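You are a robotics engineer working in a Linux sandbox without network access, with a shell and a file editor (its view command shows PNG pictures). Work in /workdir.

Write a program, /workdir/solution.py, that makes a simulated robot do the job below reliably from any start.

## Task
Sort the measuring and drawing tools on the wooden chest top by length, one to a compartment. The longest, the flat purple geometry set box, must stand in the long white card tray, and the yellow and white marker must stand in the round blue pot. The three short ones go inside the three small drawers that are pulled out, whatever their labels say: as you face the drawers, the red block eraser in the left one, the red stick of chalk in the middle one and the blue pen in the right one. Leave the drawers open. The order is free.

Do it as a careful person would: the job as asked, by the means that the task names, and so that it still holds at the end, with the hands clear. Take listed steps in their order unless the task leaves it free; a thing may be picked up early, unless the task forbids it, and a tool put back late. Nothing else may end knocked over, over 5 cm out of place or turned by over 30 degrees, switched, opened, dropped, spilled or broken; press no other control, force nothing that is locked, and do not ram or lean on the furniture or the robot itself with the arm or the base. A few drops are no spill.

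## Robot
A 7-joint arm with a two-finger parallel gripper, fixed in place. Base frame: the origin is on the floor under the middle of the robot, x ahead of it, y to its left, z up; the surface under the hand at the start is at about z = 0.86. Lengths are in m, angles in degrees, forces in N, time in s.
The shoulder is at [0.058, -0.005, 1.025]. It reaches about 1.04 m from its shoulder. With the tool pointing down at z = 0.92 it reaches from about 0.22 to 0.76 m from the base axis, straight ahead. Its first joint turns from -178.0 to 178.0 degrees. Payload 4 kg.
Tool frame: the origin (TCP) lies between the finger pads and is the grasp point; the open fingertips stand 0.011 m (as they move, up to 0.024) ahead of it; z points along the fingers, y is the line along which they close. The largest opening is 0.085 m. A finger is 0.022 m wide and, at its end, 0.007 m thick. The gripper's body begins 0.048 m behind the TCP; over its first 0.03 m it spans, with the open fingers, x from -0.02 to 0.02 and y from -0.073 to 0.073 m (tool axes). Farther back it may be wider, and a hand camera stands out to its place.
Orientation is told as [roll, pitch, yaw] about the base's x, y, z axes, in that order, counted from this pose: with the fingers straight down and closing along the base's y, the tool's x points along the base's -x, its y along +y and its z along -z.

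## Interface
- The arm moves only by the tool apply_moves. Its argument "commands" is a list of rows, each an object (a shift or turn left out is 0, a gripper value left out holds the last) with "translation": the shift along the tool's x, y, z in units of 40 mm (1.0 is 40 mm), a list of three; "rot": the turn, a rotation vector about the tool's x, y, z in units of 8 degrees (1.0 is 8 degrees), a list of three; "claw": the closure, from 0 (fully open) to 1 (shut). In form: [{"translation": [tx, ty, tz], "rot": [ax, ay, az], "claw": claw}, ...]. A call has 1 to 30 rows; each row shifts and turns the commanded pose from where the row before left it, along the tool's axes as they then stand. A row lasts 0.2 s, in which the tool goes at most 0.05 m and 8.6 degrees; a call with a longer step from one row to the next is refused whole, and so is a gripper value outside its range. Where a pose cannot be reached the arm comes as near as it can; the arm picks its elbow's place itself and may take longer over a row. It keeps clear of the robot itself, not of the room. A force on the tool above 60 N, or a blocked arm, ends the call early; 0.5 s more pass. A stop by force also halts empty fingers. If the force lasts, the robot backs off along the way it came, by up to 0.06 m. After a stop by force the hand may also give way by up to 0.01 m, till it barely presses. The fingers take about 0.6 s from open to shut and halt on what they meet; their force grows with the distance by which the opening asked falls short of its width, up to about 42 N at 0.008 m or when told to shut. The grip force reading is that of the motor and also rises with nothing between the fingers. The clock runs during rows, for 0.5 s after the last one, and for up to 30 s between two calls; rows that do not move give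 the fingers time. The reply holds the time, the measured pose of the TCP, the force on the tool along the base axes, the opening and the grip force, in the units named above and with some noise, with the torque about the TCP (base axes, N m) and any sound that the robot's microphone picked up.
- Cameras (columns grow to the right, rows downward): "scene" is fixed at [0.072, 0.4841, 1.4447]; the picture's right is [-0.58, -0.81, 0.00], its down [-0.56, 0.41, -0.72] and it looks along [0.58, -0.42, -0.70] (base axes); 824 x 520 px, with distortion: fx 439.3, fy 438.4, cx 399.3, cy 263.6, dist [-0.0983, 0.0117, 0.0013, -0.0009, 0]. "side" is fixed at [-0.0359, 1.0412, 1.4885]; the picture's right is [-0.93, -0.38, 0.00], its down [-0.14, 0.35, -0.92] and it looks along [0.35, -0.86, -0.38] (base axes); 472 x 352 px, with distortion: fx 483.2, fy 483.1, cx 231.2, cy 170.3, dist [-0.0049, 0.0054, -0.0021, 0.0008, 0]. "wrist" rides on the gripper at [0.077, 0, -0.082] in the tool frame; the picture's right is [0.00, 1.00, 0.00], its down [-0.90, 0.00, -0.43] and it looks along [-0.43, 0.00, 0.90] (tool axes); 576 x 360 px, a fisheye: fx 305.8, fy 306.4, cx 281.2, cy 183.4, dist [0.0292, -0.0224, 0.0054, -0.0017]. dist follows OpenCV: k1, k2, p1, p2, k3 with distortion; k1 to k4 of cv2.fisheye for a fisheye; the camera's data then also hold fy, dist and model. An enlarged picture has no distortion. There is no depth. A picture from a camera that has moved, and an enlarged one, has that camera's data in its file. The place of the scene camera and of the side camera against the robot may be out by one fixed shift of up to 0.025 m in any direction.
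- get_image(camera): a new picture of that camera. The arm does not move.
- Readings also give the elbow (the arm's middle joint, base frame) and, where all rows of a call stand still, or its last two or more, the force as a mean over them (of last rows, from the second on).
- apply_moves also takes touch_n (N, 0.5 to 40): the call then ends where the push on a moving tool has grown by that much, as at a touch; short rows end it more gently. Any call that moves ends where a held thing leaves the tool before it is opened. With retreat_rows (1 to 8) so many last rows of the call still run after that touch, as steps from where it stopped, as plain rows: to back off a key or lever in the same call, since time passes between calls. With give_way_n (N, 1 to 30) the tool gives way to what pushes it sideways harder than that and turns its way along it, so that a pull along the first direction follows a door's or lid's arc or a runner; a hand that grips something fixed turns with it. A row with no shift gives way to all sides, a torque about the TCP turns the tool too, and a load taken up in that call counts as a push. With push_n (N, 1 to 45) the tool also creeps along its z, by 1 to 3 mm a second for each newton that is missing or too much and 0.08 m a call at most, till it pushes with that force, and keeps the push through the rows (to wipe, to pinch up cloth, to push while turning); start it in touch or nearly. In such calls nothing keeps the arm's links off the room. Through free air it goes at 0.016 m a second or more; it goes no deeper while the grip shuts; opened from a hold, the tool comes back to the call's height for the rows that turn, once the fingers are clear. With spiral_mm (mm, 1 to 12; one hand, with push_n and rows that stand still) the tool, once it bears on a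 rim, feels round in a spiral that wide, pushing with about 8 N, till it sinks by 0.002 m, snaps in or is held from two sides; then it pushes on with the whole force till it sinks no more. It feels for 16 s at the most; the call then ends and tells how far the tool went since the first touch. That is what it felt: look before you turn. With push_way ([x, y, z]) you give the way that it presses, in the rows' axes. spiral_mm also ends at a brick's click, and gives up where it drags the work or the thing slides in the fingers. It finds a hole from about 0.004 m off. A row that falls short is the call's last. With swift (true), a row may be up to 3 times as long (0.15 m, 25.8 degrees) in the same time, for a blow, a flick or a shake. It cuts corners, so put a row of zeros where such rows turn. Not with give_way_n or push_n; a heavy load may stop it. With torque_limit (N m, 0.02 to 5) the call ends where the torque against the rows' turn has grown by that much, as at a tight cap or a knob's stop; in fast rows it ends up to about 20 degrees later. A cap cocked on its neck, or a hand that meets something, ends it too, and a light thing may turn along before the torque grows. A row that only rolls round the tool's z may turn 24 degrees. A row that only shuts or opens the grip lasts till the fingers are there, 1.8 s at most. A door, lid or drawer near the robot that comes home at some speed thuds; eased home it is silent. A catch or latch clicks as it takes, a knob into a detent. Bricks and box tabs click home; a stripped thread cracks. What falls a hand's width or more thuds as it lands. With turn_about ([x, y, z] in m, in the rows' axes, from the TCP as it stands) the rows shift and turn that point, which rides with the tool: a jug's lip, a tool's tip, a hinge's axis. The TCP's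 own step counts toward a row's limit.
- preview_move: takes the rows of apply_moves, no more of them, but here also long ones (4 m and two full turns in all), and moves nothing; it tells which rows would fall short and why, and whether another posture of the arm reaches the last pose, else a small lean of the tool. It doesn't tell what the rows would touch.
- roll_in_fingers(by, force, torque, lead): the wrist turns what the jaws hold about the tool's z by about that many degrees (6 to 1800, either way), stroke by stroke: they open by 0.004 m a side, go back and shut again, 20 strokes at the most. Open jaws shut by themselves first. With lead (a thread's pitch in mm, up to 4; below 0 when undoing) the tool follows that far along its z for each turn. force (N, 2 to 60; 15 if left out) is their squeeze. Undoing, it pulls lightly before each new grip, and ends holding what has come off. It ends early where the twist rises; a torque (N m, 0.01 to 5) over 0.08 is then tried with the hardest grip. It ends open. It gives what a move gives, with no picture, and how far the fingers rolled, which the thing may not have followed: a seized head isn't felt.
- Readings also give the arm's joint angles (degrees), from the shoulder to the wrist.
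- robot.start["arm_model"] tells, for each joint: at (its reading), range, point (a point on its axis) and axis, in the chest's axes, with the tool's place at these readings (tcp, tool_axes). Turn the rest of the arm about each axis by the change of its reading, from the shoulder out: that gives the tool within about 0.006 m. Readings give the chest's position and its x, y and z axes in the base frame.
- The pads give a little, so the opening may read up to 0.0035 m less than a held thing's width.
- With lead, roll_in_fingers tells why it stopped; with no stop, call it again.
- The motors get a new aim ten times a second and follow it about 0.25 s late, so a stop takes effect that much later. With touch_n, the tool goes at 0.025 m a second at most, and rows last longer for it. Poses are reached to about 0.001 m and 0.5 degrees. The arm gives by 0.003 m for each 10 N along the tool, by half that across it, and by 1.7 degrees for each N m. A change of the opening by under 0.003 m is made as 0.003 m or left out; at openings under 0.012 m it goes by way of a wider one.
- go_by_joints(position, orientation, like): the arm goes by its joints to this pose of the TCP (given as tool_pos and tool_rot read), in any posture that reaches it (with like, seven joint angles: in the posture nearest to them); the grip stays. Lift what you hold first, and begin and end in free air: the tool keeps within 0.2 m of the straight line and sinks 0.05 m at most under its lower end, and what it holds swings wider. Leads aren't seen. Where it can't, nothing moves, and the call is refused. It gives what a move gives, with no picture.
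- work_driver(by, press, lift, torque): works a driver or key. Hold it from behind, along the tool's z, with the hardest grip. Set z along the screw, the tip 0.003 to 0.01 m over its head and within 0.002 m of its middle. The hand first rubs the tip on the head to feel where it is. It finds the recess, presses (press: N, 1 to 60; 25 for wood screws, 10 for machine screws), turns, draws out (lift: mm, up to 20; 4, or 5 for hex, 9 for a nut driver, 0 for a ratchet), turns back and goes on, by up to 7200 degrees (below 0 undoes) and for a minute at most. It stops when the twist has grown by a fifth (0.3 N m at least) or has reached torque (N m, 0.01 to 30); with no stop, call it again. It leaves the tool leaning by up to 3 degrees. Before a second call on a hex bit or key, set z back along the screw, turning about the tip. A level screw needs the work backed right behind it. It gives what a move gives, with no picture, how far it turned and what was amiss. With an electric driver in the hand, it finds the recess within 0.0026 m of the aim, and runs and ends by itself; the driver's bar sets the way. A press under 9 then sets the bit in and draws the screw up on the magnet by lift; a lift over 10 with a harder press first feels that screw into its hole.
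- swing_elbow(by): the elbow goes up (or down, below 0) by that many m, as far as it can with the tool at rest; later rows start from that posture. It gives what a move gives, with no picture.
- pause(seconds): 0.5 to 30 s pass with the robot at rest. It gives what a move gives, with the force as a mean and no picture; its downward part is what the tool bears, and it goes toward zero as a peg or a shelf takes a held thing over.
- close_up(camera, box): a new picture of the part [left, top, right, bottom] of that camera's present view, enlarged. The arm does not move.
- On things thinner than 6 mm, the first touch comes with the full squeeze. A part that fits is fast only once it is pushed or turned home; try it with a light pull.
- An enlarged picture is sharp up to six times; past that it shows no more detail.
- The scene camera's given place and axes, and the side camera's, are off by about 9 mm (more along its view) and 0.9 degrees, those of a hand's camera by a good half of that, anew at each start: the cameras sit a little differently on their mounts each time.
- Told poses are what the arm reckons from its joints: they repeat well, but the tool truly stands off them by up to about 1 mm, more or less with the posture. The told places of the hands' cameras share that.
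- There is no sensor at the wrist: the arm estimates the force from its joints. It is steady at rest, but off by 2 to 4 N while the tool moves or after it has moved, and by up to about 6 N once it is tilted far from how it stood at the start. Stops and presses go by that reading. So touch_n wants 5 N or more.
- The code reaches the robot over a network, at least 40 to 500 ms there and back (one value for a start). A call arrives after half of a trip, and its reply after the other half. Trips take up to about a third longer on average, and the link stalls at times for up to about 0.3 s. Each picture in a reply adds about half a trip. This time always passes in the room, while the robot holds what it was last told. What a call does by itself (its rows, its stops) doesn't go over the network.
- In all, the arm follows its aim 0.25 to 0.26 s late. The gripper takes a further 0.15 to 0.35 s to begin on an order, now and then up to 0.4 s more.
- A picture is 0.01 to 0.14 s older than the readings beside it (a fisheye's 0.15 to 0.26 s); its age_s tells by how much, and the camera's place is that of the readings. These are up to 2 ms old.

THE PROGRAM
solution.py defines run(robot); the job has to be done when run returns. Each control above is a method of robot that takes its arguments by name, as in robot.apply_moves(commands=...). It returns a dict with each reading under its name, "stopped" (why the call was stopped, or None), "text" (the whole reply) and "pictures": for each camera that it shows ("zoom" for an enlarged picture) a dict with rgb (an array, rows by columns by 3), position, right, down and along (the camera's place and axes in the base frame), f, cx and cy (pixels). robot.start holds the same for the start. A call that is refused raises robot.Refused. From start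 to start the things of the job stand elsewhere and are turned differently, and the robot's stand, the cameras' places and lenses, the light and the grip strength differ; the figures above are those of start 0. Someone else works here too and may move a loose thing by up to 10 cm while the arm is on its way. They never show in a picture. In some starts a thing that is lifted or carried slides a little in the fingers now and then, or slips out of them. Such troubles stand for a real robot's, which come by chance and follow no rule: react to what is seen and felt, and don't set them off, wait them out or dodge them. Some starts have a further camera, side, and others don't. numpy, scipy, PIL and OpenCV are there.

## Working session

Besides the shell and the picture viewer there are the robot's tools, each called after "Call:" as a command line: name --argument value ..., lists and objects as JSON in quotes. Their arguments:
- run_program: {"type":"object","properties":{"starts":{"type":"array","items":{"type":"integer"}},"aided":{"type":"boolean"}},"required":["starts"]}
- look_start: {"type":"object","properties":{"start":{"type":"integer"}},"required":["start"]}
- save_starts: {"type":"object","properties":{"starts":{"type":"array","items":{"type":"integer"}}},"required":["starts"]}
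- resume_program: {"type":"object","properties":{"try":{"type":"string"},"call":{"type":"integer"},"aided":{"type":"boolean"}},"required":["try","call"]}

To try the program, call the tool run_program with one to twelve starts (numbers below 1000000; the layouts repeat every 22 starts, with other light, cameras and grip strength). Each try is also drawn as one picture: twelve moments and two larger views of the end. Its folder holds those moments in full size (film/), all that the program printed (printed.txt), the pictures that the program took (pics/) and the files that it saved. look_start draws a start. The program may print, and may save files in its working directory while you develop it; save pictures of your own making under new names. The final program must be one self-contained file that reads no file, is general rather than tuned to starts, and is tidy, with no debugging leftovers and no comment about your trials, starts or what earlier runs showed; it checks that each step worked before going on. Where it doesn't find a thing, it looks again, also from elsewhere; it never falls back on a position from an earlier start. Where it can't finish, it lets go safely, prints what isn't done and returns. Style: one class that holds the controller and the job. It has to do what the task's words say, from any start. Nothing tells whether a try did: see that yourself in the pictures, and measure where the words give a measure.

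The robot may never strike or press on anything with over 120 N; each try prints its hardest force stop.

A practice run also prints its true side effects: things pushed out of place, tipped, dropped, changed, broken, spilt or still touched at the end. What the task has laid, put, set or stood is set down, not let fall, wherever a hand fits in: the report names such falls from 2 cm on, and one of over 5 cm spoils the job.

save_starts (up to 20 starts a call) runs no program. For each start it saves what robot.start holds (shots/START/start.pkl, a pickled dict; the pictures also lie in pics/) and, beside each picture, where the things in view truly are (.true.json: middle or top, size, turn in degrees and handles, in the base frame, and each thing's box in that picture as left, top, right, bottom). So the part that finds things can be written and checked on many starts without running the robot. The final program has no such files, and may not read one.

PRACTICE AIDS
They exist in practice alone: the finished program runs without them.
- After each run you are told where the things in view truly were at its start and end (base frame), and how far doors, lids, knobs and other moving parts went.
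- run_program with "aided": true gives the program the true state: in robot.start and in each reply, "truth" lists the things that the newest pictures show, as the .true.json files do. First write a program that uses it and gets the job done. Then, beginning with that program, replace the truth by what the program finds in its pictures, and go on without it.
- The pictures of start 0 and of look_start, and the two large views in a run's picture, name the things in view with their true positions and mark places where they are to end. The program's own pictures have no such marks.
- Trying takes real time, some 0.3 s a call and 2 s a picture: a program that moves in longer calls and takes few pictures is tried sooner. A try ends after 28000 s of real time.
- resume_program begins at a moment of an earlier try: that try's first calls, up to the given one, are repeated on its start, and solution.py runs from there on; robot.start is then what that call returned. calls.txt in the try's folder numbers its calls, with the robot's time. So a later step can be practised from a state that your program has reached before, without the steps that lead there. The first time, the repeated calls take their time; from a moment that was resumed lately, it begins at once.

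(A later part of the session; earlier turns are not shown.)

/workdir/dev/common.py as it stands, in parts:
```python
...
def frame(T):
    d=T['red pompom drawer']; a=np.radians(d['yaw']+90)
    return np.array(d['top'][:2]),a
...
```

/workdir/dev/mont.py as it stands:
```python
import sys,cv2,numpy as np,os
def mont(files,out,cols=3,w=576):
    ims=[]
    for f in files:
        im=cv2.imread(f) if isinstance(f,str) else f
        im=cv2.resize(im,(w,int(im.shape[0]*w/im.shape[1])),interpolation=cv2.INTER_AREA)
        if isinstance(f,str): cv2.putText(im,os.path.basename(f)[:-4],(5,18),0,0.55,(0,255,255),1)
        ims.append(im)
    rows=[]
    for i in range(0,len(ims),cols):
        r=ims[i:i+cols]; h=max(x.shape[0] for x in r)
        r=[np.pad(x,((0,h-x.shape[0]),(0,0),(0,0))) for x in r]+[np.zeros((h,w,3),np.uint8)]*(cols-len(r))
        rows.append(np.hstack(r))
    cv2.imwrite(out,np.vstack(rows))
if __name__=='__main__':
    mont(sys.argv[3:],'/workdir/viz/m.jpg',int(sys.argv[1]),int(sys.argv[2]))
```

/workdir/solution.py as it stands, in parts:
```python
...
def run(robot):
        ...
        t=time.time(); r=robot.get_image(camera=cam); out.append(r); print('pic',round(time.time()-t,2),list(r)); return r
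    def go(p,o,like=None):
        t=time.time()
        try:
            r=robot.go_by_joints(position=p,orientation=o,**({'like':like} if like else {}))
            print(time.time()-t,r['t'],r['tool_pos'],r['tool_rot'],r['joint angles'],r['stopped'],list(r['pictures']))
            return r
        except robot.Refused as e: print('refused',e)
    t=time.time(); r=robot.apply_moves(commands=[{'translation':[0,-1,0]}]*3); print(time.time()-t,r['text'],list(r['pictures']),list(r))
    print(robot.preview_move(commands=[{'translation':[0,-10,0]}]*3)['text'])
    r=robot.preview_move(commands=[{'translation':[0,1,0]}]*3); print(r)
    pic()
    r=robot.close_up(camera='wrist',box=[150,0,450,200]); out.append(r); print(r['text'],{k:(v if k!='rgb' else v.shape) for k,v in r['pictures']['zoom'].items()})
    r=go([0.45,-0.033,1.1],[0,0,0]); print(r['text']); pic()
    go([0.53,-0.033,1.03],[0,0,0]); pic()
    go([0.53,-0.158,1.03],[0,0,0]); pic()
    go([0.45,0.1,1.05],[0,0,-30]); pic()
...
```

```bash
mkdir -p /workdir/src; cd /workdir/src; cat > a_head.py <<'E'
"""Sorts five measuring and drawing tools into a tray, a pot and three open drawers.

Poses are 4 x 4 matrices in the base frame; lengths are in m and angles in degrees.
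A thing's frame lies at its middle, with x along its length and z up as it rests.
The chest's frame lies on its top, at the foot of the drawer wall and in the middle
of the three open drawers: x points into the wall, y to the left and z up.
"""
import itertools
from types import SimpleNamespace

import cv2
import numpy as np
from scipy import ndimage
from scipy.optimize import least_squares, minimize
from scipy.spatial.transform import Rotation

BOX, MARKER, PEN, CHALK, ERASER = "geometry set", "marker", "pen", "chalk", "eraser"
TRAY, POT = "tray", "pot"
SIZE = {BOX: np.array([0.2, 0.11, 0.025]), MARKER: np.array([0.15, 0.013, 0.012]),
        PEN: np.array([0.14, 0.009, 0.009]), CHALK: np.array([0.07, 0.01, 0.01]),
        ERASER: np.array([0.04, 0.022, 0.011]), TRAY: np.array([0.2, 0.11, 0.07]),
        POT: np.array([0.08, 0.08, 0.1])}
DRAWER_OF = {ERASER: 1, CHALK: 0, PEN: -1}  # columns to the left of the middle drawer
HOLDER_OF = {BOX: TRAY, MARKER: POT}
HOLDER_FLOOR, HOLDER_WALL = 0.006, 0.005

# The furniture, in the chest's frame.
TOP_HEIGHT = 0.86
COLUMN, ROW, FIRST_SHELF = 0.125, 0.075, 0.0025
DRAWER_FRONT, DRAWER_BACK, DRAWER_WIDTH = -0.12, 0.043, 0.1
DRAWER_FLOOR, DRAWER_RIM, DRAWER_PLATE = 0.01, 0.074, 0.007
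HANDLE_REACH = 0.019

# The robot.
MAX_OPENING, PAD_HALF_WIDTH = 0.085, 0.011
ROW_SHIFT, ROW_TURN = 0.04, 8.0
MAST = (-0.055, 0.18)
DOWN = np.diag([-1.0, 1.0, -1.0, 1.0])

CORNERS = np.array(list(itertools.product((-0.5, 0.5), repeat=3)))
inverse = np.linalg.inv
norm = np.linalg.norm


# ---------------------------------------------------------------- geometry

def shift(x=0.0, y=0.0, z=0.0):
    pose = np.eye(4)
    pose[:3, 3] = x, y, z
    return pose


def turn(axes, angles):
    pose = np.eye(4)
    pose[:3, :3] = Rotation.from_euler(axes, angles, degrees=True).as_matrix()
    return pose


def transform(pose, points):
    return np.asarray(points, float) @ pose[:3, :3].T + pose[:3, 3]


def heading(vector):
    return np.degrees(np.arctan2(vector[1], vector[0]))


def difference(a, b):
    """The shift and the rotation vector from pose a to pose b, along a's axes."""
    step = inverse(a) @ b
    return step[:3, 3], Rotation.from_matrix(step[:3, :3]).as_rotvec(degrees=True)


def subdivide(poses, length, angle):
    """The path through the poses, in steps of at most that length and angle."""
    path = [poses[0]]
    for a, b in zip(poses, poses[1:]):
        offset, rotation = difference(a, b)
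        count = int(np.ceil(max(norm(offset) / length, norm(rotation) / angle, 1e-6)))
        for part in np.arange(1, count + 1) / count:
            step = shift(*(offset * part))
            step[:3, :3] = Rotation.from_rotvec(rotation * part, degrees=True).as_matrix()
            path.append(a @ step)
    return path


def lowest(name, pose):
    return transform(pose, CORNERS * SIZE[name])[:, 2].min()


def solid(pose, size, radius=0.0, wall=None):
    """A cuboid; radius rounds its upright edges and wall makes a tube of it."""
    return SimpleNamespace(into=inverse(pose), half=np.asarray(size) / 2, radius=radius, wall=wall)


def slab(frame, xs, ys, zs, wall=None):
    spans = np.array([xs, ys, zs])
    return solid(frame @ shift(*spans.mean(1)), spans[:, 1] - spans[:, 0], wall=wall)


def outside(a, b):
    """The signed distance from the overlap of two shapes that cross at right angles."""
    return np.hypot(np.maximum(a, 0), np.maximum(b, 0)) + np.minimum(np.maximum(a, b), 0)


def clearance(centres, radii, solids):
    """The least gap between each set of balls and the solids."""
    least = np.full(centres.shape[:-2], np.inf)
    for body in solids:
        gap = np.abs(transform(body.into, centres)) - body.half
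        flat = outside(gap[..., 0] + body.radius, gap[..., 1] + body.radius) - body.radius
        if body.wall:
            flat = np.abs(flat + body.wall / 2) - body.wall / 2
        least = np.minimum(least, (outside(flat, gap[..., 2]) - radii).min(-1))
    return least


def carry_balls(poses, balls):
    poses = np.asarray(poses)
    return balls[:, :3] @ poses[:, :3, :3].transpose(0, 2, 1) + poses[:, None, :3, 3]


def tip_reach(opening):
    """How far the fingertips stand ahead of the TCP."""
    return np.sqrt(0.057 ** 2 - (opening / 2 - 0.0063) ** 2) - 0.033


def hand_balls(opening):
    """Balls (x, y, z, radius) that fill the hand and its cameras, in the tool frame."""
    pad, tip = opening / 2, tip_reach(opening)
    swing = np.radians(39 - 46 * opening / MAX_OPENING)
    knuckle = (0.031 + 0.03 * np.cos(swing), -0.0855 + 0.03 * np.sin(swing))
    outer, inner = (pad + 0.023, tip - 0.054), (pad + 0.008, tip - 0.045)
    links = [((0.0075, pad + 0.0035, tip - 0.0035, 0.0035), (0.005, pad + 0.007, tip - 0.036, 0.007), 6),
             ((0.006, *inner, 0.008), (0.006, *outer, 0.009), 3),
             ((0.007, *outer, 0.009), (0.007, *knuckle, 0.009), 4),
             ((0.012, *inner, 0.008), (0.012, 0.013, -0.075, 0.008), 5),
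             ((0.0, 0.008, -0.068, 0.02), (0.0, 0.024, -0.068, 0.02), 2),
             ((0.012, 0.018, -0.09, 0.022), (0.012, 0.018, -0.09, 0.022), 1)]
    quarter = np.vstack([np.linspace(*link) for link in links])
    body = [(0, 0, z, 0.041) for z in (-0.115, -0.145, -0.18, -0.215, -0.25)]
    plug = [(-0.049, y, z, 0.013) for y in (-0.01, 0.01) for z in (-0.099, -0.113, -0.127)]
    camera = [(0.083, y, -0.1, 0.021) for y in (-0.012, 0.012)] + [(0.055, 0, -0.12, 0.018)]
    module = [(0.06, y, -0.152, 0.021) for y in (-0.033, 0, 0.033)]
    mirrored = [quarter * (x, y, 1, 1) for x in (-1, 1) for y in (-1, 1)]
    return np.unique(np.vstack(mirrored + [body, plug, camera, module]), axis=0)


def thing_balls(name, pose):
    size = SIZE[name]
    radius = size[2] / 2
    grids = [np.linspace(radius - side / 2, side / 2 - radius, round(side / size[2])) for side in size]
    balls = [(*point, radius) for point in transform(pose, list(itertools.product(*grids)))]
    if name in (BOX, ERASER):
        balls += [(*point, 0.0) for point in transform(pose, CORNERS * size)]
    return np.array(balls)

E
cat > c_arm.py <<'E'

class Sorter:
    """The controller and the job. A step that fails raises RuntimeError and is tried anew."""

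    def __init__(self, robot):
        self.robot = robot
        self.random = np.random.default_rng(0)
        model = robot.start["arm_model"]
        mount = shift(*robot.start["chest position"])
        mount[:3, :3] = np.array(robot.start["chest axes"]).T
        self.model_joints = np.array(model["at"])
        self.limits = np.array(model["range"]).T
        self.pivots = transform(mount, model["point"])
        self.axes = np.array(model["axis"]) @ mount[:3, :3].T
        self.axes /= norm(self.axes, axis=1, keepdims=True)
        self.read(robot.start)
        self.model_tool = self.aim = self.tool
        self.camera_error = np.zeros(6)
        self.chest = None  # the chest's frame
        self.edge = None  # x of its front edge in that frame
        self.things = {}  # the pose in which each thing was last seen
        self.bystanders = []  # solids that are no part of the job
        self.held = None  # the name of the thing in the hand,
        self.in_hand = None  # and its pose in the tool frame

    # ------------------------------------------------------------ controls

    def read(self, reply):
        self.tool = shift(*reply["tool_pos"]) @ turn("xyz", reply["tool_rot"]) @ DOWN
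        self.joints = np.array(reply["joint angles"])
        self.opening = min(reply["gripper_width"], MAX_OPENING)
        self.force = np.array(reply["ft_force"])
        return reply["stopped"]

    def send(self, rows, **options):
        """Runs the rows and tells why they were stopped, if they were."""
        for first in range(0, len(rows), 30):
            stopped = self.read(self.robot.apply_moves(commands=rows[first:first + 30], **options))
            if stopped:
                self.aim = self.tool
                return stopped
        return None

    def rows_through(self, poses, step):
        path = subdivide([self.aim, *poses], step, min(6.0, 400 * step))
        steps = [difference(a, b) for a, b in zip(path, path[1:])]
        self.aim = poses[-1]
        return [{"translation": (offset / ROW_SHIFT).tolist(), "rot": (rotation / ROW_TURN).tolist()}
                for offset, rotation in steps]

    def glide(self, *poses, step=0.02, **options):
        """Goes through the poses in straight lines; it must get to the last one."""
        stopped = self.send(self.rows_through(poses, step), **options)
        self.check_grip()
        offset, rotation = difference(self.tool, poses[-1])
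        if stopped or norm(offset) > 0.008 or norm(rotation) > 4:
            self.aim = self.tool
            raise RuntimeError(f"a move fell short ({stopped or 'out of reach'})")

    def feel(self, pose, force=7.0, step=0.0015):
        """Creeps toward the pose and tells whether it touched something."""
        stopped = self.send(self.rows_through([pose], step), touch_n=force)
        self.check_grip()
        return bool(stopped)

    def set_opening(self, opening):
        self.send([{"claw": float(np.clip(1 - opening / MAX_OPENING, 0, 1))}])

    def settle(self):
        self.read(self.robot.pause(seconds=0.5))

    def grips(self, name):
        width = SIZE[name][2 if name == BOX else 1]
        return width - 0.006 < self.opening < width + 0.004

    def check_grip(self):
        if self.held and self.opening < 0.003:
            name, self.held = self.held, None
            self.things[name] = self.tool @ self.in_hand
            self.things[name][2, 3] = 0.0
            raise RuntimeError(f"the {name} slipped out of the fingers")

    # ------------------------------------------------------------ the arm's model

    def forward(self, joints):
        """The tool's poses, and the joints' pivots and axes, for rows of joint angles."""
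        count = len(joints)
        pose = np.tile(np.eye(4), (count, 1, 1))
        pivots, axes = np.empty((2, count, 7, 3))
        for index, (pivot, axis) in enumerate(zip(self.pivots, self.axes)):
            pivots[:, index] = pose[:, :3, :3] @ pivot + pose[:, :3, 3]
            axes[:, index] = pose[:, :3, :3] @ axis
            angle = np.radians(joints[:, index] - self.model_joints[index])[:, None, None]
            cross = np.array([[0, -axis[2], axis[1]], [axis[2], 0, -axis[0]], [-axis[1], axis[0], 0]])
            step = np.tile(np.eye(4), (count, 1, 1))
            step[:, :3, :3] += np.sin(angle) * cross + (1 - np.cos(angle)) * (cross @ cross)
            step[:, :3, 3] = pivot - step[:, :3, :3] @ pivot
            pose = pose @ step
        return pose @ self.model_tool, pivots, axes

    def solve(self, joints, pose, rounds):
        """Moves each row of joint angles toward the pose and tells which ones got there."""
        for _ in range(rounds):
            tools, pivots, axes = self.forward(joints)
            twist = Rotation.from_matrix(pose[:3, :3] @ tools[:, :3, :3].transpose(0, 2, 1))
            error = np.hstack([pose[:3, 3] - tools[:, :3, 3], 0.3 * twist.as_rotvec()])
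            miss = norm(error, axis=1)
            if miss.max() < 0.0005:
                break
            columns = np.concatenate([np.cross(axes, tools[:, None, :3, 3] - pivots), 0.3 * axes], 2)
            normal = columns.transpose(0, 2, 1) @ columns + 0.0004 * np.eye(6)
            step = np.degrees(columns @ np.linalg.solve(normal, error[..., None]))[..., 0]
            step /= np.maximum(1, np.abs(step).max(1, keepdims=True) / 30)
            joints = np.clip(joints + step, self.limits[0] + 3, self.limits[1] - 3)
        return joints, miss < 0.001

    def strain(self, joints):
        """Grows near the joints' ends, with a stretched or low elbow and with a straight wrist."""
        room = np.minimum(joints - self.limits[0], self.limits[1] - joints)
        room = np.column_stack([room, np.abs(joints[:, 5]), joints[:, 3] - 10])
        low_elbow = np.maximum(0, self.pivots[1, 2] + 0.25 - self.forward(joints)[1][:, 3, 2])
        return 3 * (np.maximum(0, 1 - room / 22) ** 2).sum(1) + 5 * low_elbow

    # ------------------------------------------------------------ what is in the way

    def floors(self):
        """The surfaces on which things rest."""
        floors = [slab(self.chest, (self.edge, 0.3), (-1.0, 1.0), (-0.9, 0)),
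                  slab(self.chest, (DRAWER_FRONT, DRAWER_BACK), (-1.5 * COLUMN, 1.5 * COLUMN),
                       (0, DRAWER_FLOOR))]
        return floors

    def walls(self, without=()):
        """All that stands up from the floors."""
        chest, across = self.chest, (-1.0, 1.0)
        walls = [slab(chest, (-HANDLE_REACH, 0.3), across, (ROW + 0.02, 0.75)),
                 slab(chest, (0, 0.3), across, (ROW - 0.002, 0.75)),
                 slab(chest, (-HANDLE_REACH, 0.3), (1.5 * COLUMN, 1.0), (0, 0.75)),
                 slab(chest, (-HANDLE_REACH, 0.3), (-1.0, -1.5 * COLUMN), (0, 0.75)),
                 slab(chest, (self.edge - 0.03, 0.3), across, (-0.9, -0.1)),
                 slab(chest, (-0.62, 0.3), (-1.0, -0.78), (-0.9, 1.5))]
        for column in DRAWER_OF.values():
            drawer, side = chest @ shift(y=column * COLUMN), DRAWER_WIDTH / 2 + 0.005
            walls += [slab(drawer, (DRAWER_FRONT + 0.002, DRAWER_BACK + 0.005), (-side, side),
                           (0, DRAWER_RIM - 0.005), wall=0.005),
                      slab(drawer, (DRAWER_FRONT - HANDLE_REACH, DRAWER_FRONT), (-0.018, 0.018),
                           (0.02, 0.037))]
        walls.append(slab(chest, (DRAWER_FRONT, DRAWER_FRONT + DRAWER_PLATE),
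                          (-1.5 * COLUMN, 1.5 * COLUMN), (0, DRAWER_RIM)))
        for name, pose in self.things.items():
            if name != self.held and name not in without:
                walls.append(solid(pose, SIZE[name], SIZE[POT][0] / 2 if name == POT else 0.0,
                                   HOLDER_WALL if name in (POT, TRAY) else None))
        return walls + self.bystanders

    def load(self):
        """The balls of the hand as it is now, with what it holds."""
        balls = hand_balls(self.opening)
        return np.vstack([balls, thing_balls(self.held, self.in_hand)]) if self.held else balls

    def hand_room(self, poses, balls, without=()):
        """The least gap to the walls along the poses; below 0 where a floor is in the way."""
        centres = carry_balls(subdivide(poses, 0.012, 4), balls)
        if clearance(centres, balls[:, 3], self.floors()).min() < -0.002:
            return -1.0
        return clearance(centres, balls[:, 3], self.walls(without)).min()

    def arm_room(self, joints, balls=None):
        """The least gap of the arm (and of these balls in its hand) for rows of joint angles."""
        tools, pivots, _ = self.forward(joints)
        shoulder, elbow, wrist = pivots[:, 1], pivots[:, 3], pivots[:, 5]
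        upper = np.linspace(shoulder, elbow, 8, axis=1)
        lower = np.linspace(elbow, wrist, 7, axis=1)[:, 1:]
        solids = self.floors() + self.walls() + [solid(shift(*MAST, 1.2), (0.07, 0.07, 1.6), 0.035)]
        stand = [solid(shift(*self.pivots[0, :2], 0.87), (0.11, 0.11, 0.42), 0.055),
                 solid(shift(0.03, 0.03, 0.375), (0.3, 0.42, 0.75))]
        room = np.minimum(clearance(upper[:, 2:], 0.06, solids), clearance(lower, 0.058, solids + stand))
        if balls is not None:
            room = np.minimum(room, clearance(carry_balls(tools, balls), balls[:, 3], solids))
        else:
            balls = hand_balls(MAX_OPENING)
        balls = balls[balls[:, 3] > 0.01]
        centres = carry_balls(tools, balls)
        own = norm(centres[:, :, None] - upper[:, None], axis=3).min(2) - balls[:, 3] - 0.07
        return np.minimum.reduce([room, own.min(1), clearance(centres, balls[:, 3] + 0.01, stand)])

    # ------------------------------------------------------------ planning

    def posture_for(self, poses, near=None):
        """The best joint angles from which the tool can follow the poses, and their cost."""
        near = self.joints if near is None else near
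        seeds = self.random.uniform((-100, 0, -110, 30, -170, -100, -170),
                                    (100, 80, 110, 130, 170, 110, 170), (48, 7))
        seeds[:, 0] -= heading(transform(poses[0], (0, 0, -0.3)))
        seeds[:8] = near + self.random.normal(0, 20, (8, 7))
        seeds[0] = near
        joints, reached = self.solve(np.clip(seeds, *self.limits), poses[0], 30)
        tracks = joints[reached][:, None]
        for pose in subdivide(poses, 0.04, 12)[1:]:
            if len(tracks):
                joints, reached = self.solve(tracks[:, -1], pose, 6)
                reached &= np.abs(joints - tracks[:, -1]).max(1) < 30
                tracks = np.concatenate([tracks, joints[:, None]], 1)[reached]
        if not len(tracks):
            return None, np.inf
        rows = tracks.reshape(-1, 7)
        room = self.arm_room(rows).reshape(len(tracks), -1).min(1)
        cost = self.strain(rows).reshape(len(tracks), -1).max(1) + 25 * np.maximum(0, 0.04 - room)
        cost += norm((tracks[:, 0] - near) * (1, 1, 1, 1, 0.8, 0.8, 0.4), axis=1) / 150
        cost[room < 0.004] = np.inf
        return tracks[cost.argmin(), 0], cost.min()

    def choose(self, plans, what, tries=40):
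        """The cheapest plan whose poses the arm can follow; it gains the joint angles to start in."""
        best, least = None, np.inf
        for count, plan in enumerate(sorted(plans, key=lambda plan: plan.cost)):
            if plan.cost >= least or count >= (tries if best else 5 * tries):
                break
            plan.joints, cost = self.posture_for(plan.poses)
            if plan.cost + cost < least and getattr(plan, "later", None):
                cost += min(self.posture_for([pose], plan.joints)[1] for pose in plan.later)
            if plan.cost + cost < least:
                best, least = plan, plan.cost + cost
        if best is None:
            raise RuntimeError(f"there is no clear way to {what}")
        return best

    def route_to(self, goal):
        """A short and clear list of postures that leads to the goal; loads stay over the chest."""
        balls, start = self.load(), self.joints
        margin = min(0.02, self.arm_room(np.array([start, goal]), balls).min() - 0.004)

        def fill(route, step):
            return np.vstack([np.linspace(a, b, int(np.abs(b - a).max() / step) + 2)
                              for a, b in zip(route, route[1:])])

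        def cost(route):
            joints = fill(route, 10)
            tools = self.forward(joints)[0]
            places = (tools @ self.in_hand if self.held else tools)[:, :3, 3]
            total = norm(np.diff(places, axis=0), axis=1).sum() + 0.1 * len(route)
            total += np.abs(np.diff(route, axis=0)).max(1).sum() / 300
            if self.held:
                x, _, z = transform(inverse(self.chest), places).T
                total += 20 * np.maximum(0, self.edge + 0.07 - x).mean() + 6 * np.maximum(0, z - 0.2).mean()
            return total

        routes = [np.array([start, goal])]
        for spread in (8, 15, 25, 40, 60, 60):
            parts = np.sort(self.random.uniform(0, 1, (150, 2, 1)), axis=1)
            vias = start + parts * (goal - start) + self.random.normal(0, spread, (150, 1, 7))
            vias += self.random.normal(0, spread / 2, vias.shape)
            vias = np.clip(vias, self.limits[0] + 6, self.limits[1] - 6)
            free = self.arm_room(vias.reshape(-1, 7), balls).reshape(-1, 2) > margin + 0.01
            routes += [np.array([start, via, goal]) for via in vias[free]]
            routes += [np.array([start, *pair, goal]) for pair in vias[free.all(1)]]
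            for route in sorted(routes, key=cost)[:120]:
                if all(self.arm_room(fill(route, step), balls).min() > margin for step in (12, 1.5)):
                    return route
            routes = []
        raise RuntimeError("there is no clear route for the arm")

    def swing(self, goal, pose=None):
        """Goes straight to the joint angles, in legs that keep the tool near a straight line."""
        tools = self.forward(np.linspace(self.joints, goal, 15))[0]
        places = tools[:, :3, 3]
        bulge = norm(places - np.linspace(places[0], places[-1], 15), axis=1).max()
        if bulge > 0.13 or places[:, 2].min() < places[[0, -1], 2].min() - 0.03:
            self.swing((self.joints + goal) / 2)
            self.swing(goal, pose)
            return
        self.aim = tools[-1] if pose is None else pose
        angles = Rotation.from_matrix((self.aim @ DOWN)[:3, :3]).as_euler("xyz", degrees=True)
        try:
            stopped = self.read(self.robot.go_by_joints(
                position=self.aim[:3, 3].tolist(), orientation=angles.tolist(), like=goal.tolist()))
        except self.robot.Refused as refusal:
            stopped = str(refusal)
        if stopped:
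            self.aim = self.tool
        self.check_grip()
        if stopped:
            raise RuntimeError(f"the arm was stopped ({stopped})")

    def travel(self, plan):
        """Brings the tool to the first pose of the plan."""
        for via in self.route_to(plan.joints)[1:-1]:
            self.swing(via)
        self.swing(plan.joints, plan.poses[0])
E
cat > t1.py <<'E'

import time,pickle,warnings
warnings.filterwarnings('ignore')
np.set_printoptions(precision=4,suppress=True,linewidth=200)
LOG=open('log.txt','w')
def run(robot):
    s=Sorter(robot)
    def P(tag):
        o,r=difference(s.aim,s.tool)
        print(tag,'pos',s.tool[:3,3],'err',(s.tool-s.aim)[:3,3],r.round(1),'w',s.opening,'F',s.force,s.joints,file=LOG,flush=True)
    rd=s.read
    def read(r):
        if r['stopped']: print('STOP',r['text'],file=LOG)
        return rd(r)
    s.read=read
    def tr(n):
        for t in robot.get_image(camera='wrist')['truth']:
            if t['name']==n: print(t,file=LOG); return t
    s.chest=shift(0.622,-0.033,0.86); s.edge=-0.352
    s.things={BOX:shift(0.33,-0.4,0.8725)@turn('z',-90),TRAY:shift(0.511,-0.355,0.895)@turn('z',46),POT:shift(0.413,0.315,0.91)}
    def go(*poses):
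        t=time.time(); p=s.choose([SimpleNamespace(poses=list(poses),cost=0)],'x'); t1=time.process_time()
        s.travel(p); print('plan',p.joints.round(1),time.process_time()-t1,file=LOG); P('arrived')
    A=shift(0.36,-0.4,0.885+tip_reach(0.06))@DOWN
    go(shift(z=0.05)@A,A)
    s.set_opening(0.06);P('open')
    s.glide(shift(z=0.008)@A);P('near'); s.settle();P('settled')
    s.feel(shift(z=-0.008)@A);P('touch'); s.settle();P('settled')
    s.send([{}]);P('zero row')
    s.send(s.rows_through([shift(x=-0.043)@s.aim],0.003),push_n=12);P('dragged')
    s.send([{}]);P('zero row'); s.aim=s.tool
    s.glide(shift(z=0.06)@s.aim);P('up');s.settle();P('settled')
    t=tr('geometry set')
    B=shift(*t['centre'][:2],0.8725)@turn('z',t['yaw']-90); s.things[BOX]=B
    if B[0,3]>0.3: return
    G=shift(0.27-0.005-0.024,B[1,3]-0.04,0.8725); G[:3,:3]=np.array([[0,-1,0],[0,0,-1],[1,0,0]]).T
    go(G@shift(z=-0.07),G,shift(z=0.1)@G)
    robot.get_image(camera='wrist')
    s.glide(G,step=0.01);P('at'); s.set_opening(0);P('closed'); s.held=BOX; s.in_hand=inverse(G)@B
    robot.get_image(camera='wrist')
    s.glide(shift(z=0.1)@G,step=0.01);P('lifted'); tr('geometry set')
    plans=[]
    for a in range(-35,36,5):
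        for f in (0,180):
            F=shift(0.511,-0.355,0.967)@turn('z',46+a+f+90)@turn('y',-90)@inverse(s.in_hand)
            poses=[shift(z=0.09)@F,F]
            room=s.hand_room(poses,s.load()); 
            if room>0.004: plans.append(SimpleNamespace(poses=poses+[F@shift(z=-0.06)],cost=-50*min(room,0.02),a=a+f))
    p=s.choose(plans,'place'); print(p.a,p.cost,p.joints,file=LOG); s.travel(p);P('over'); tr('geometry set')
    F=p.poses[1]
    s.glide(shift(z=0.01)@F,step=0.005,touch_n=8);P('near')
    s.feel(shift(z=-0.01)@F);P('touch'); tr('geometry set')
    s.set_opening(0.05);P('open')
    s.glide(s.aim@shift(z=-0.07),step=0.01);P('back'); tr('geometry set')
    robot.get_image(camera='scene')
E
cat a_head.py c_arm.py t1.py > ../solution.py
```

```text
(no output)
```

Call:
run_program --starts '[0]' --aided true

```text
start 0: the program ran to its end; ended at 52 s after 32 calls; force stops 0; side effects: geometry set broken; picture: runs/005_start0/film.png
truly, at the start (base frame, m): geometry set middle [0.33, -0.4, 0.872], turned 0.0 degrees; display tray middle [0.511, -0.355, 0.895], turned -134.0 degrees; red chalk middle [0.425, -0.152, 0.865], turned 63.0 degrees; red pompom drawer top [0.587, -0.033, 0.871], turned -90.0 degrees; red eraser middle [0.4, -0.011, 0.865], turned -18.0 degrees; red eraser drawer top [0.587, 0.092, 0.871], turned -90.0 degrees; marker middle [0.399, 0.205, 0.866], turned -80.0 degrees; blue pen pot middle [0.413, 0.315, 0.91], turned 44.0 degrees; blue pen middle [0.323, -0.061, 0.864], turned -98.0 degrees; red chalk drawer top [0.587, -0.158, 0.871], turned -90.0 degrees; pink magnet drawer middle [0.684, -0.283, 1.188], slid to 0.0 (shut 0.0, open 0.12); yellow magnet drawer middle [0.684, -0.283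, 1.113], slid to 0.0 (shut 0.0, open 0.12); white magnet drawer middle [0.684, -0.283, 1.263], slid to 0.0 (shut 0.0, open 0.12); green magnet drawer middle [0.684, -0.283, 1.038], slid to 0.0 (shut 0.0, open 0.12); pink chalk drawer middle [0.684, -0.158, 1.188], slid to 0.0 (shut 0.0, open 0.12); yellow chalk drawer middle [0.684, -0.158, 1.113], slid to 0.0 (shut 0.0, open 0.12)
truly, at the end (base frame, m): geometry set middle [0.51, -0.356, 0.964], turned 31.0 degrees; display tray middle [0.512, -0.355, 0.895], turned -134.0 degrees; red chalk middle [0.425, -0.152, 0.865], turned 63.0 degrees; red pompom drawer top [0.587, -0.033, 0.871], turned -90.0 degrees; red eraser middle [0.4, -0.011, 0.865], turned -18.0 degrees; red eraser drawer top [0.587, 0.092, 0.871], turned -90.0 degrees; marker middle [0.399, 0.205, 0.866], turned -80.0 degrees; blue pen pot middle [0.413, 0.315, 0.91], turned 44.0 degrees; blue pen middle [0.323, -0.061, 0.864], turned -98.0 degrees; green marble drawer middle [0.684, -0.408, 1.038], slid to 0.0 (shut 0.0, open 0.12); blue marble drawer middle [0.684, -0.408, 0.963], slid to 0.0 (shut 0.0, open 0.12); yellow marble drawer middle [0.684, -0.408, 1.113], slid to 0.0 (shut 0.0, open 0.12); green die drawer middle [0.684, -0.533, 1.038], slid to 0.0 (shut 0.0, open 0.12); red marble drawer middle [0.684, -0.408, 0.888], slid to 0.0 (shut 0.0, open 0.12); blue die drawer middle [0.684, -0.533, 0.963], slid to 0.0 (shut 0.0, open 0.12); green magnet drawer middle [0.684, -0.283, 1.038], slid to 0.0 (shut 0.0, open 0.12)
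truly, parts that move: pink magnet drawer slides from 0 (shut) to 120 (open) mm: 0 at the start, 0 to 0 on the way, 0 at the end; yellow magnet drawer slides from 0 (shut) to 120 (open) mm: 0 at the start, 0 to 0 on the way, 0 at the end; white magnet drawer slides from 0 (shut) to 120 (open) mm: 0 at the start, 0 to 0 on the way, 0 at the end; green magnet drawer slides from 0 (shut) to 120 (open) mm: 0 at the start, 0 to 0 on the way, 0 at the end; pink chalk drawer slides from 0 (shut) to 120 (open) mm: 0 at the start, 0 to 0 on the way, 0 at the end; yellow chalk drawer slides from 0 (shut) to 120 (open) mm: 0 at the start, 0 to 0 on the way, 0 at the end; fabric drawer slides from 0 (shut) to 360 (open) mm: 0 at the start, 0 to 0 on the way, 0 at the end; red chalk drawer slides from 0 (shut) to 120 (open) mm: 120 at the start, 120 to 120 on the way, 120 at the end
```

```bash
cd /workdir; grep -v -e '^chest' -e '^elbow' -e '^joint' -e tool_rot runs/005_start0/log.txt | cut -c1-230; python3 dev/mont.py 4 440 $(ls runs/005_start0/pics/*.png | tail -8)
```

```text
plan [ -40.5   30.8   20.6   83.8  -11.2   67.4 -117.2] 0.12578794299999996
arrived pos [ 0.3598 -0.3995  0.9535] err [-0.0002  0.0005 -0.0003] [-0.2  0.  -0.2] w 0.085 F [0.1 0.7 1.9] [ -40.4   30.8   20.8   83.9  -11.5   67.5 -116.9]
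open pos [ 0.3599 -0.3994  0.9535] err [-0.0001  0.0006 -0.0003] [-0.1  0.  -0.2] w 0.0598 F [0.  0.6 1.8] [ -40.4   30.8   20.8   83.9  -11.5   67.5 -116.9]
near pos [ 0.3603 -0.3999  0.9119] err [0.0003 0.0001 0.0001] [-0.2  0.  -0.2] w 0.0598 F [-0.6  1.2  1.2] [ -40.6   33.5   20.4   87.6  -12.8   61.3 -115.7]
settled pos [ 0.3603 -0.3999  0.912 ] err [0.0003 0.0001 0.0002] [-0.1  0.  -0.2] w 0.0605 F [-0.6  1.2  1.1] [ -40.6   33.5   20.4   87.7  -12.8   61.2 -115.7]
STOP t: 8.7
tool_pos: [0.3601, -0.4, 0.9038]
ft_force: [0.6, 1.8, 2.5]
ft_torque: [-0.19, -0.02, -0.2]
gripper_width: 0.0598
gripper_force: 0.1
stopped in row 10: the force on the tool changed by as much as was asked; the commanded pose now lies on the row's line, as far along as the tool got
touch pos [ 0.3601 -0.4     0.9038] err [0. 0. 0.] [-0.  0. -0.] w 0.0598 F [0.6 1.8 2.5] [ -40.5   34.1   20.5   88.4  -13.1   60.  -115.4]
settled pos [ 0.3602 -0.4001  0.9038] err [ 0.0001 -0.0001  0.    ] [-0.  0. -0.] w 0.0605 F [0.7 1.5 2.1] [ -40.5   34.1   20.5   88.4  -13.2   60.  -115.4]
zero row pos [ 0.3602 -0.4001  0.9038] err [ 0.0001 -0.0001  0.    ] [-0.  0. -0.] w 0.0605 F [0.6 1.5 2.1] [ -40.6   34.1   20.5   88.4  -13.2   60.  -115.4]
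dragged pos [ 0.3179 -0.402   0.9031] err [ 0.0008 -0.002  -0.0007] [ 0.2 -0.3  0.2] w 0.0609 F [ 2.3 -0.3 10.2] [ -43.7   31.4   21.1   93.5  -13.1   57.3 -110.8]
zero row pos [ 0.318  -0.402   0.9031] err [ 0.0009 -0.002  -0.0007] [ 0.2 -0.2  0.2] w 0.0609 F [ 2.2 -0.3 10.3] [ -43.7   31.4   21.2   93.5  -13.1   57.3 -110.8]
up pos [ 0.3163 -0.4001  0.9571] err [-0.0017  0.0019 -0.006 ] [-0.1  0.2 -0. ] w 0.0605 F [ 0.4 -0.2  0.7] [ -42.5   27.6   22.8   88.8  -11.3   65.8 -112.3]
settled pos [ 0.3163 -0.4003  0.9565] err [-0.0017  0.0017 -0.0066] [-0.1  0.3 -0.1] w 0.0598 F [ 0.4 -0.2  0.8] [ -42.6   27.7   22.8   88.8  -11.3   65.9 -112.3]
{'name': 'geometry set', 'centre': [0.288, -0.402, 0.872], 'size': [0.11, 0.025, 0.2], 'yaw': 0.0, 'tilt': 90, 'foot_top_z': [0.86, 0.885]}
plan [-126.4   71.8  -18.9   93.4  -55.8   83.2   67.3] 0.4239390139999999
arrived pos [ 0.1715 -0.4414  0.8721] err [ 0.0005  0.0006 -0.0004] [ 0.1 -0.1  0.1] w 0.0598 F [-0.4 -0.1 -0.5] [-126.    71.8  -18.4   93.4  -56.2   83.6   67.5]
at pos [ 0.2412 -0.4419  0.8727] err [0.0002 0.0001 0.0002] [0.1 0.  0.1] w 0.0605 F [-1.   0.5 -0.1] [-120.6   71.7  -21.5   98.3  -62.2   76.5   71. ]
closed pos [ 0.2415 -0.4416  0.8725] err [0.0005 0.0004 0.    ] [-0.   0.   0.1] w 0.0201 F [-1.1  0.4  0.2] [-120.6   71.7  -21.5   98.4  -62.2   76.4   71.1]
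lifted pos [ 0.2409 -0.4423  0.9722] err [-0.0001 -0.0003 -0.0003] [-0.1 -0.   0.1] w 0.0184 F [-0.1 -0.3 -1.2] [-121.8   58.6  -23.8  102.8  -64.7   79.    63.2]
{'name': 'geometry set', 'centre': [0.288, -0.402, 0.972], 'size': [0.11, 0.025, 0.2], 'yaw': 0.0, 'tilt': 90, 'foot_top_z': [0.959, 0.984]}
165 -1.0 [-89.1294  52.4741 -26.2879  80.5028 -65.7374  87.6054 126.9993]
over pos [ 0.4705 -0.3794  1.097 ] err [-0.0002 -0.0002  0.    ] [ 0.1 -0.1  0.2] w 0.0184 F [-1.   1.6 -2.6] [-89.5  52.6 -27.1  80.4 -65.2  87.2 126.5]
{'name': 'geometry set', 'centre': [0.511, -0.355, 1.049], 'size': [0.11, 0.025, 0.2], 'yaw': 31.0, 'tilt': 2, 'foot_top_z': [0.947, 1.15]}
near pos [ 0.4707 -0.3796  1.0167] err [-0.     -0.0004 -0.0003] [ 0.  -0.1  0.2] w 0.0184 F [-0.9  1.2 -2.9] [-88.8  60.3 -25.6  81.6 -63.1  84.9 134.7]
STOP t: 48.5
tool_pos: [0.4707, -0.3794, 1.0125]
ft_force: [-0.5, 1.3, -1.0]
ft_torque: [-0.13, -0.5, -0.12]
gripper_width: 0.0184
gripper_force: 41.8
stopped in row 8: the force on the tool changed by as much as was asked; the commanded pose now lies on the row's line, as far along as the tool got
touch pos [ 0.4707 -0.3794  1.0125] err [0. 0. 0.] [-0.  0. -0.] w 0.0184 F [-0.5  1.3 -1. ] [-88.9  61.2 -25.7  81.5 -63.1  85.1 135.5]
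{'name': 'geometry set', 'centre': [0.512, -0.355, 0.965], 'size': [0.11, 0.025, 0.2], 'yaw': 31.0, 'tilt': 1, 'foot_top_z': [0.864, 1.066]}
open pos [ 0.4707 -0.3795  1.0124] err [ 0.     -0.0001 -0.0001] [ 0.  -0.4 -0.1] w 0.0503 F [-0.7  1.3 -1.8] [-88.8  60.9 -25.6  81.5 -62.9  84.9 135.5]
back pos [ 0.4105 -0.4154  1.0123] err [-0.0003  0.0002  0.0004] [ 0.  -0.4 -0.1] w 0.0503 F [ 0.3  1.  -0.9] [-93.8  62.6 -23.9  75.7 -59.1  92.2 132.5]
{'name': 'geometry set', 'centre': [0.51, -0.356, 0.964], 'size': [0.11, 0.025, 0.2], 'yaw': 31.0, 'tilt': 0, 'foot_top_z': [0.864, 1.064]}
```

View /workdir/viz/m.jpg

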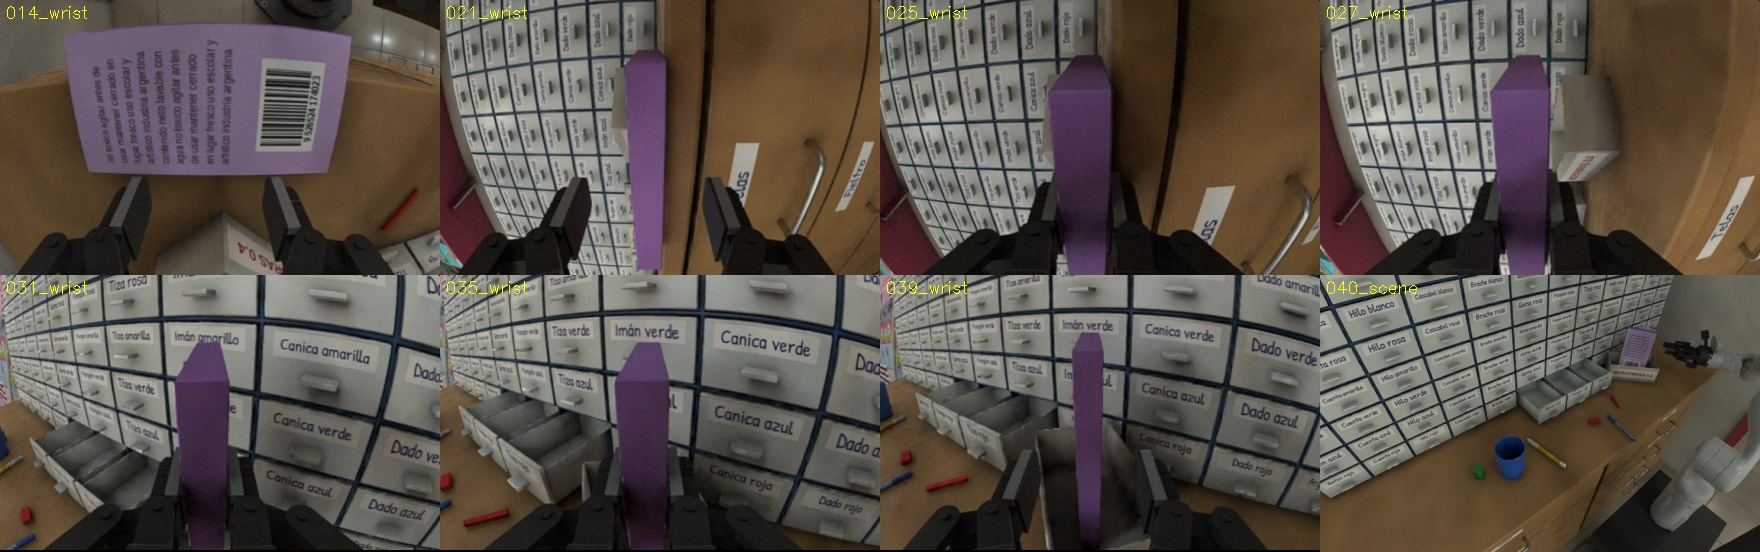

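```bash
cd /workdir; tr '\n' ';' < runs/005_start0/calls.txt; cd src; python3 - <<'E'
t=open('t1.py').read()
a=t.index("    A=shift(0.36"); b=t.index("    robot.get_image(camera='wrist')\n    s.glide(shift(z=0.1)@G")
t=t[:a]+'''    B=shift(0.288,-0.402,0.8725)@turn('z',-90); G=s.tool
    for w in (0.024,0.023,0.022):
        s.set_opening(0.035)
        r=robot.apply_moves(commands=[{'claw':1-w/0.085}]); print(w,r['gripper_width'],r['gripper_force'],file=LOG)
        for i in range(2):
            r=robot.pause(seconds=1); print(w,r['gripper_width'],r['gripper_force'],file=LOG)
    s.read(r)
    s.held=BOX; s.in_hand=inverse(G)@B
'''+t[b:]
t=t.replace("    F=p.poses[1]\n","    F=p.poses[1]; robot.pause(seconds=15); tr('geometry set')\n")
open('t2.py','w').write(t)
E
cat a_head.py c_arm.py t2.py > ../solution.py
```

```text
1 2.4 s go_by_joints;2 3.8 s apply_moves;3 5.0 s apply_moves;4 6.1 s pause;5 8.7 s apply_moves;6 9.8 s pause;7 10.5 s apply_moves;8 14.1 s apply_moves;9 14.9 s apply_moves;10 16.3 s apply_moves;11 17.4 s pause;12 17.4 s get_image;13 19.7 s go_by_joints;14 24.1 s go_by_joints;15 28.5 s go_by_joints;16 30.1 s go_by_joints;17 30.1 s get_image;18 32.4 s apply_moves;19 33.7 s apply_moves;20 33.8 s get_image;21 36.5 s apply_moves;22 36.5 s get_image;23 38.9 s go_by_joints;24 42.3 s go_by_joints;25 42.4 s get_image;26 46.4 s apply_moves;27 48.5 s apply_moves;28 48.6 s get_image;29 49.8 s apply_moves;30 52.1 s apply_moves;31 52.2 s get_image;32 52.3 s get_image;
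```

```bash
cd /workdir/src; python3 - <<'E'
import pickle
d=pickle.load(open('../shots/0/start.pkl','rb')); d.pop('pictures')
t=open('t2.py').read()
t=t.replace("    s=Sorter(robot)\n","    print('arm_model' in robot.start, list(robot.start['pictures'])); now=robot.start; robot.start=%r\n    s=Sorter(robot); s.read(now); s.aim=s.tool\n"%d)
open('t2.py','w').write(t)
E
cat a_head.py c_arm.py t2.py > ../solution.py
```

```text
(no output)
```

Call:
resume_program --try "005_start0" --call 18 --aided true

```text
start 0: the program ran to its end; ended at 84 s after 27 calls; force stops 0; side effects: none; picture: runs/006_start0/film.png
truly, at the start (base frame, m): geometry set middle [0.33, -0.4, 0.872], turned 0.0 degrees; display tray middle [0.511, -0.355, 0.895], turned -134.0 degrees; red chalk middle [0.425, -0.152, 0.865], turned 63.0 degrees; red pompom drawer top [0.587, -0.033, 0.871], turned -90.0 degrees; red eraser middle [0.4, -0.011, 0.865], turned -18.0 degrees; red eraser drawer top [0.587, 0.092, 0.871], turned -90.0 degrees; marker middle [0.399, 0.205, 0.866], turned -80.0 degrees; blue pen pot middle [0.413, 0.315, 0.91], turned 44.0 degrees; blue pen middle [0.323, -0.061, 0.864], turned -98.0 degrees; red chalk drawer top [0.587, -0.158, 0.871], turned -90.0 degrees; pink magnet drawer middle [0.684, -0.283, 1.188], slid to 0.0 (shut 0.0, open 0.12); yellow magnet drawer middle [0.684, -0.283, 1.113], slid to 0.0 (shut 0.0, open 0.12); white magnet drawer middle [0.684, -0.283, 1.263], slid to 0.0 (shut 0.0, open 0.12); green magnet drawer middle [0.684, -0.283, 1.038], slid to 0.0 (shut 0.0, open 0.12); pink chalk drawer middle [0.684, -0.158, 1.188], slid to 0.0 (shut 0.0, open 0.12); yellow chalk drawer middle [0.684, -0.158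, 1.113], slid to 0.0 (shut 0.0, open 0.12)
truly, at the end (base frame, m): geometry set middle [0.505, -0.358, 0.964], turned 26.0 degrees; display tray middle [0.512, -0.355, 0.895], turned -134.0 degrees; red chalk middle [0.425, -0.152, 0.865], turned 63.0 degrees; red pompom drawer top [0.587, -0.033, 0.871], turned -90.0 degrees; red eraser middle [0.4, -0.011, 0.865], turned -18.0 degrees; red eraser drawer top [0.587, 0.092, 0.871], turned -90.0 degrees; marker middle [0.399, 0.205, 0.866], turned -80.0 degrees; blue pen pot middle [0.413, 0.315, 0.91], turned 44.0 degrees; blue pen middle [0.323, -0.061, 0.864], turned -98.0 degrees; green marble drawer middle [0.684, -0.408, 1.038], slid to 0.0 (shut 0.0, open 0.12); blue marble drawer middle [0.684, -0.408, 0.963], slid to 0.0 (shut 0.0, open 0.12); yellow marble drawer middle [0.684, -0.408, 1.113], slid to 0.0 (shut 0.0, open 0.12); red marble drawer middle [0.684, -0.408, 0.888], slid to 0.0 (shut 0.0, open 0.12); green magnet drawer middle [0.684, -0.283, 1.038], slid to 0.0 (shut 0.0, open 0.12); green die drawer middle [0.684, -0.533, 1.038], slid to 0.0 (shut 0.0, open 0.12); blue magnet drawer middle [0.684, -0.283, 0.963], slid to 0.0 (shut 0.0, open 0.12)
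truly, parts that move: pink magnet drawer slides from 0 (shut) to 120 (open) mm: 0 at the start, 0 to 0 on the way, 0 at the end; yellow magnet drawer slides from 0 (shut) to 120 (open) mm: 0 at the start, 0 to 0 on the way, 0 at the end; white magnet drawer slides from 0 (shut) to 120 (open) mm: 0 at the start, 0 to 0 on the way, 0 at the end; green magnet drawer slides from 0 (shut) to 120 (open) mm: 0 at the start, 0 to 0 on the way, 0 at the end; pink chalk drawer slides from 0 (shut) to 120 (open) mm: 0 at the start, 0 to 0 on the way, 0 at the end; yellow chalk drawer slides from 0 (shut) to 120 (open) mm: 0 at the start, 0 to 0 on the way, 0 at the end; fabric drawer slides from 0 (shut) to 360 (open) mm: 0 at the start, 0 to 0 on the way, 0 at the end; red chalk drawer slides from 0 (shut) to 120 (open) mm: 120 at the start, 120 to 120 on the way, 120 at the end
True []
```

```bash
cd /workdir; grep -v -e '^chest' -e '^elbow' -e '^joint' -e tool_ -e ^ft_ runs/006*/log.txt | cut -c1-170
```

```text
0.024 0.0248 2.8
0.024 0.0248 2.6
0.024 0.0248 2.4
0.023 0.0248 6.5
0.023 0.0248 6.9
0.023 0.0248 6.6
0.022 0.0248 7.7
0.022 0.0248 7.3
0.022 0.0248 8.1
lifted pos [ 0.2408 -0.4424  0.9725] err [-0.0002 -0.0005  0.    ] [-0.1 -0.  -0.1] w 0.0248 F [-0.7 -0.2 -0.6] [-121.8   58.6  -23.9  102.8  -64.8   79.    63.2]
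{'name': 'geometry set', 'centre': [0.288, -0.403, 0.972], 'size': [0.11, 0.025, 0.2], 'yaw': 0.0, 'tilt': 90, 'foot_top_z': [0.959, 0.985]}
160 -0.9721367178632124 [-94.004   51.0687 -32.1193  87.3833 -66.1241  79.918  129.6759]
over pos [ 0.4685 -0.3756  1.097 ] err [-0.0003  0.      0.0001] [ 0.1 -0.2  0.1] w 0.0248 F [-0.2  0.6 -1.2] [-93.9  50.9 -32.   87.4 -66.1  80.  129.4]
{'name': 'geometry set', 'centre': [0.507, -0.357, 1.051], 'size': [0.11, 0.025, 0.2], 'yaw': 26.0, 'tilt': 4, 'foot_top_z': [0.948, 1.155]}
{'name': 'geometry set', 'centre': [0.507, -0.357, 1.051], 'size': [0.11, 0.025, 0.2], 'yaw': 26.0, 'tilt': 4, 'foot_top_z': [0.948, 1.154]}
near pos [ 0.469  -0.3753  1.0171] err [0.0002 0.0003 0.0002] [-0.  -0.1  0.2] w 0.0248 F [ 0.4  0.3 -1.1] [-93.   59.  -30.2  88.6 -64.3  77.6 137.9]
STOP t: 79.5
gripper_width: 0.0245
gripper_force: 10.3
stopped in row 9: the force on the tool changed by as much as was asked; the commanded pose now lies on the row's line, as far along as the tool got
touch pos [ 0.4681 -0.3758  1.0117] err [0. 0. 0.] [-0. -0. -0.] w 0.0245 F [-0.2  1.  -0.4] [-93.1  60.1 -30.2  88.5 -64.2  77.8 138.9]
{'name': 'geometry set', 'centre': [0.509, -0.356, 0.967], 'size': [0.11, 0.025, 0.2], 'yaw': 26.0, 'tilt': 1, 'foot_top_z': [0.866, 1.068]}
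open pos [ 0.4686 -0.3752  1.0117] err [0.0005 0.0006 0.    ] [-0.2 -0.4 -0.2] w 0.05 F [-0.9  1.1  0.3] [-93.   59.7 -30.1  88.6 -64.1  77.5 139. ]
back pos [ 0.4053 -0.4061  1.0115] err [0.     0.0006 0.0003] [-0.2 -0.4 -0.1] w 0.05 F [-1.   3.  -0.4] [-98.4  60.5 -27.9  84.4 -59.5  84.8 136.2]
{'name': 'geometry set', 'centre': [0.505, -0.358, 0.964], 'size': [0.11, 0.025, 0.2], 'yaw': 26.0, 'tilt': 0, 'foot_top_z': [0.864, 1.064]}
```

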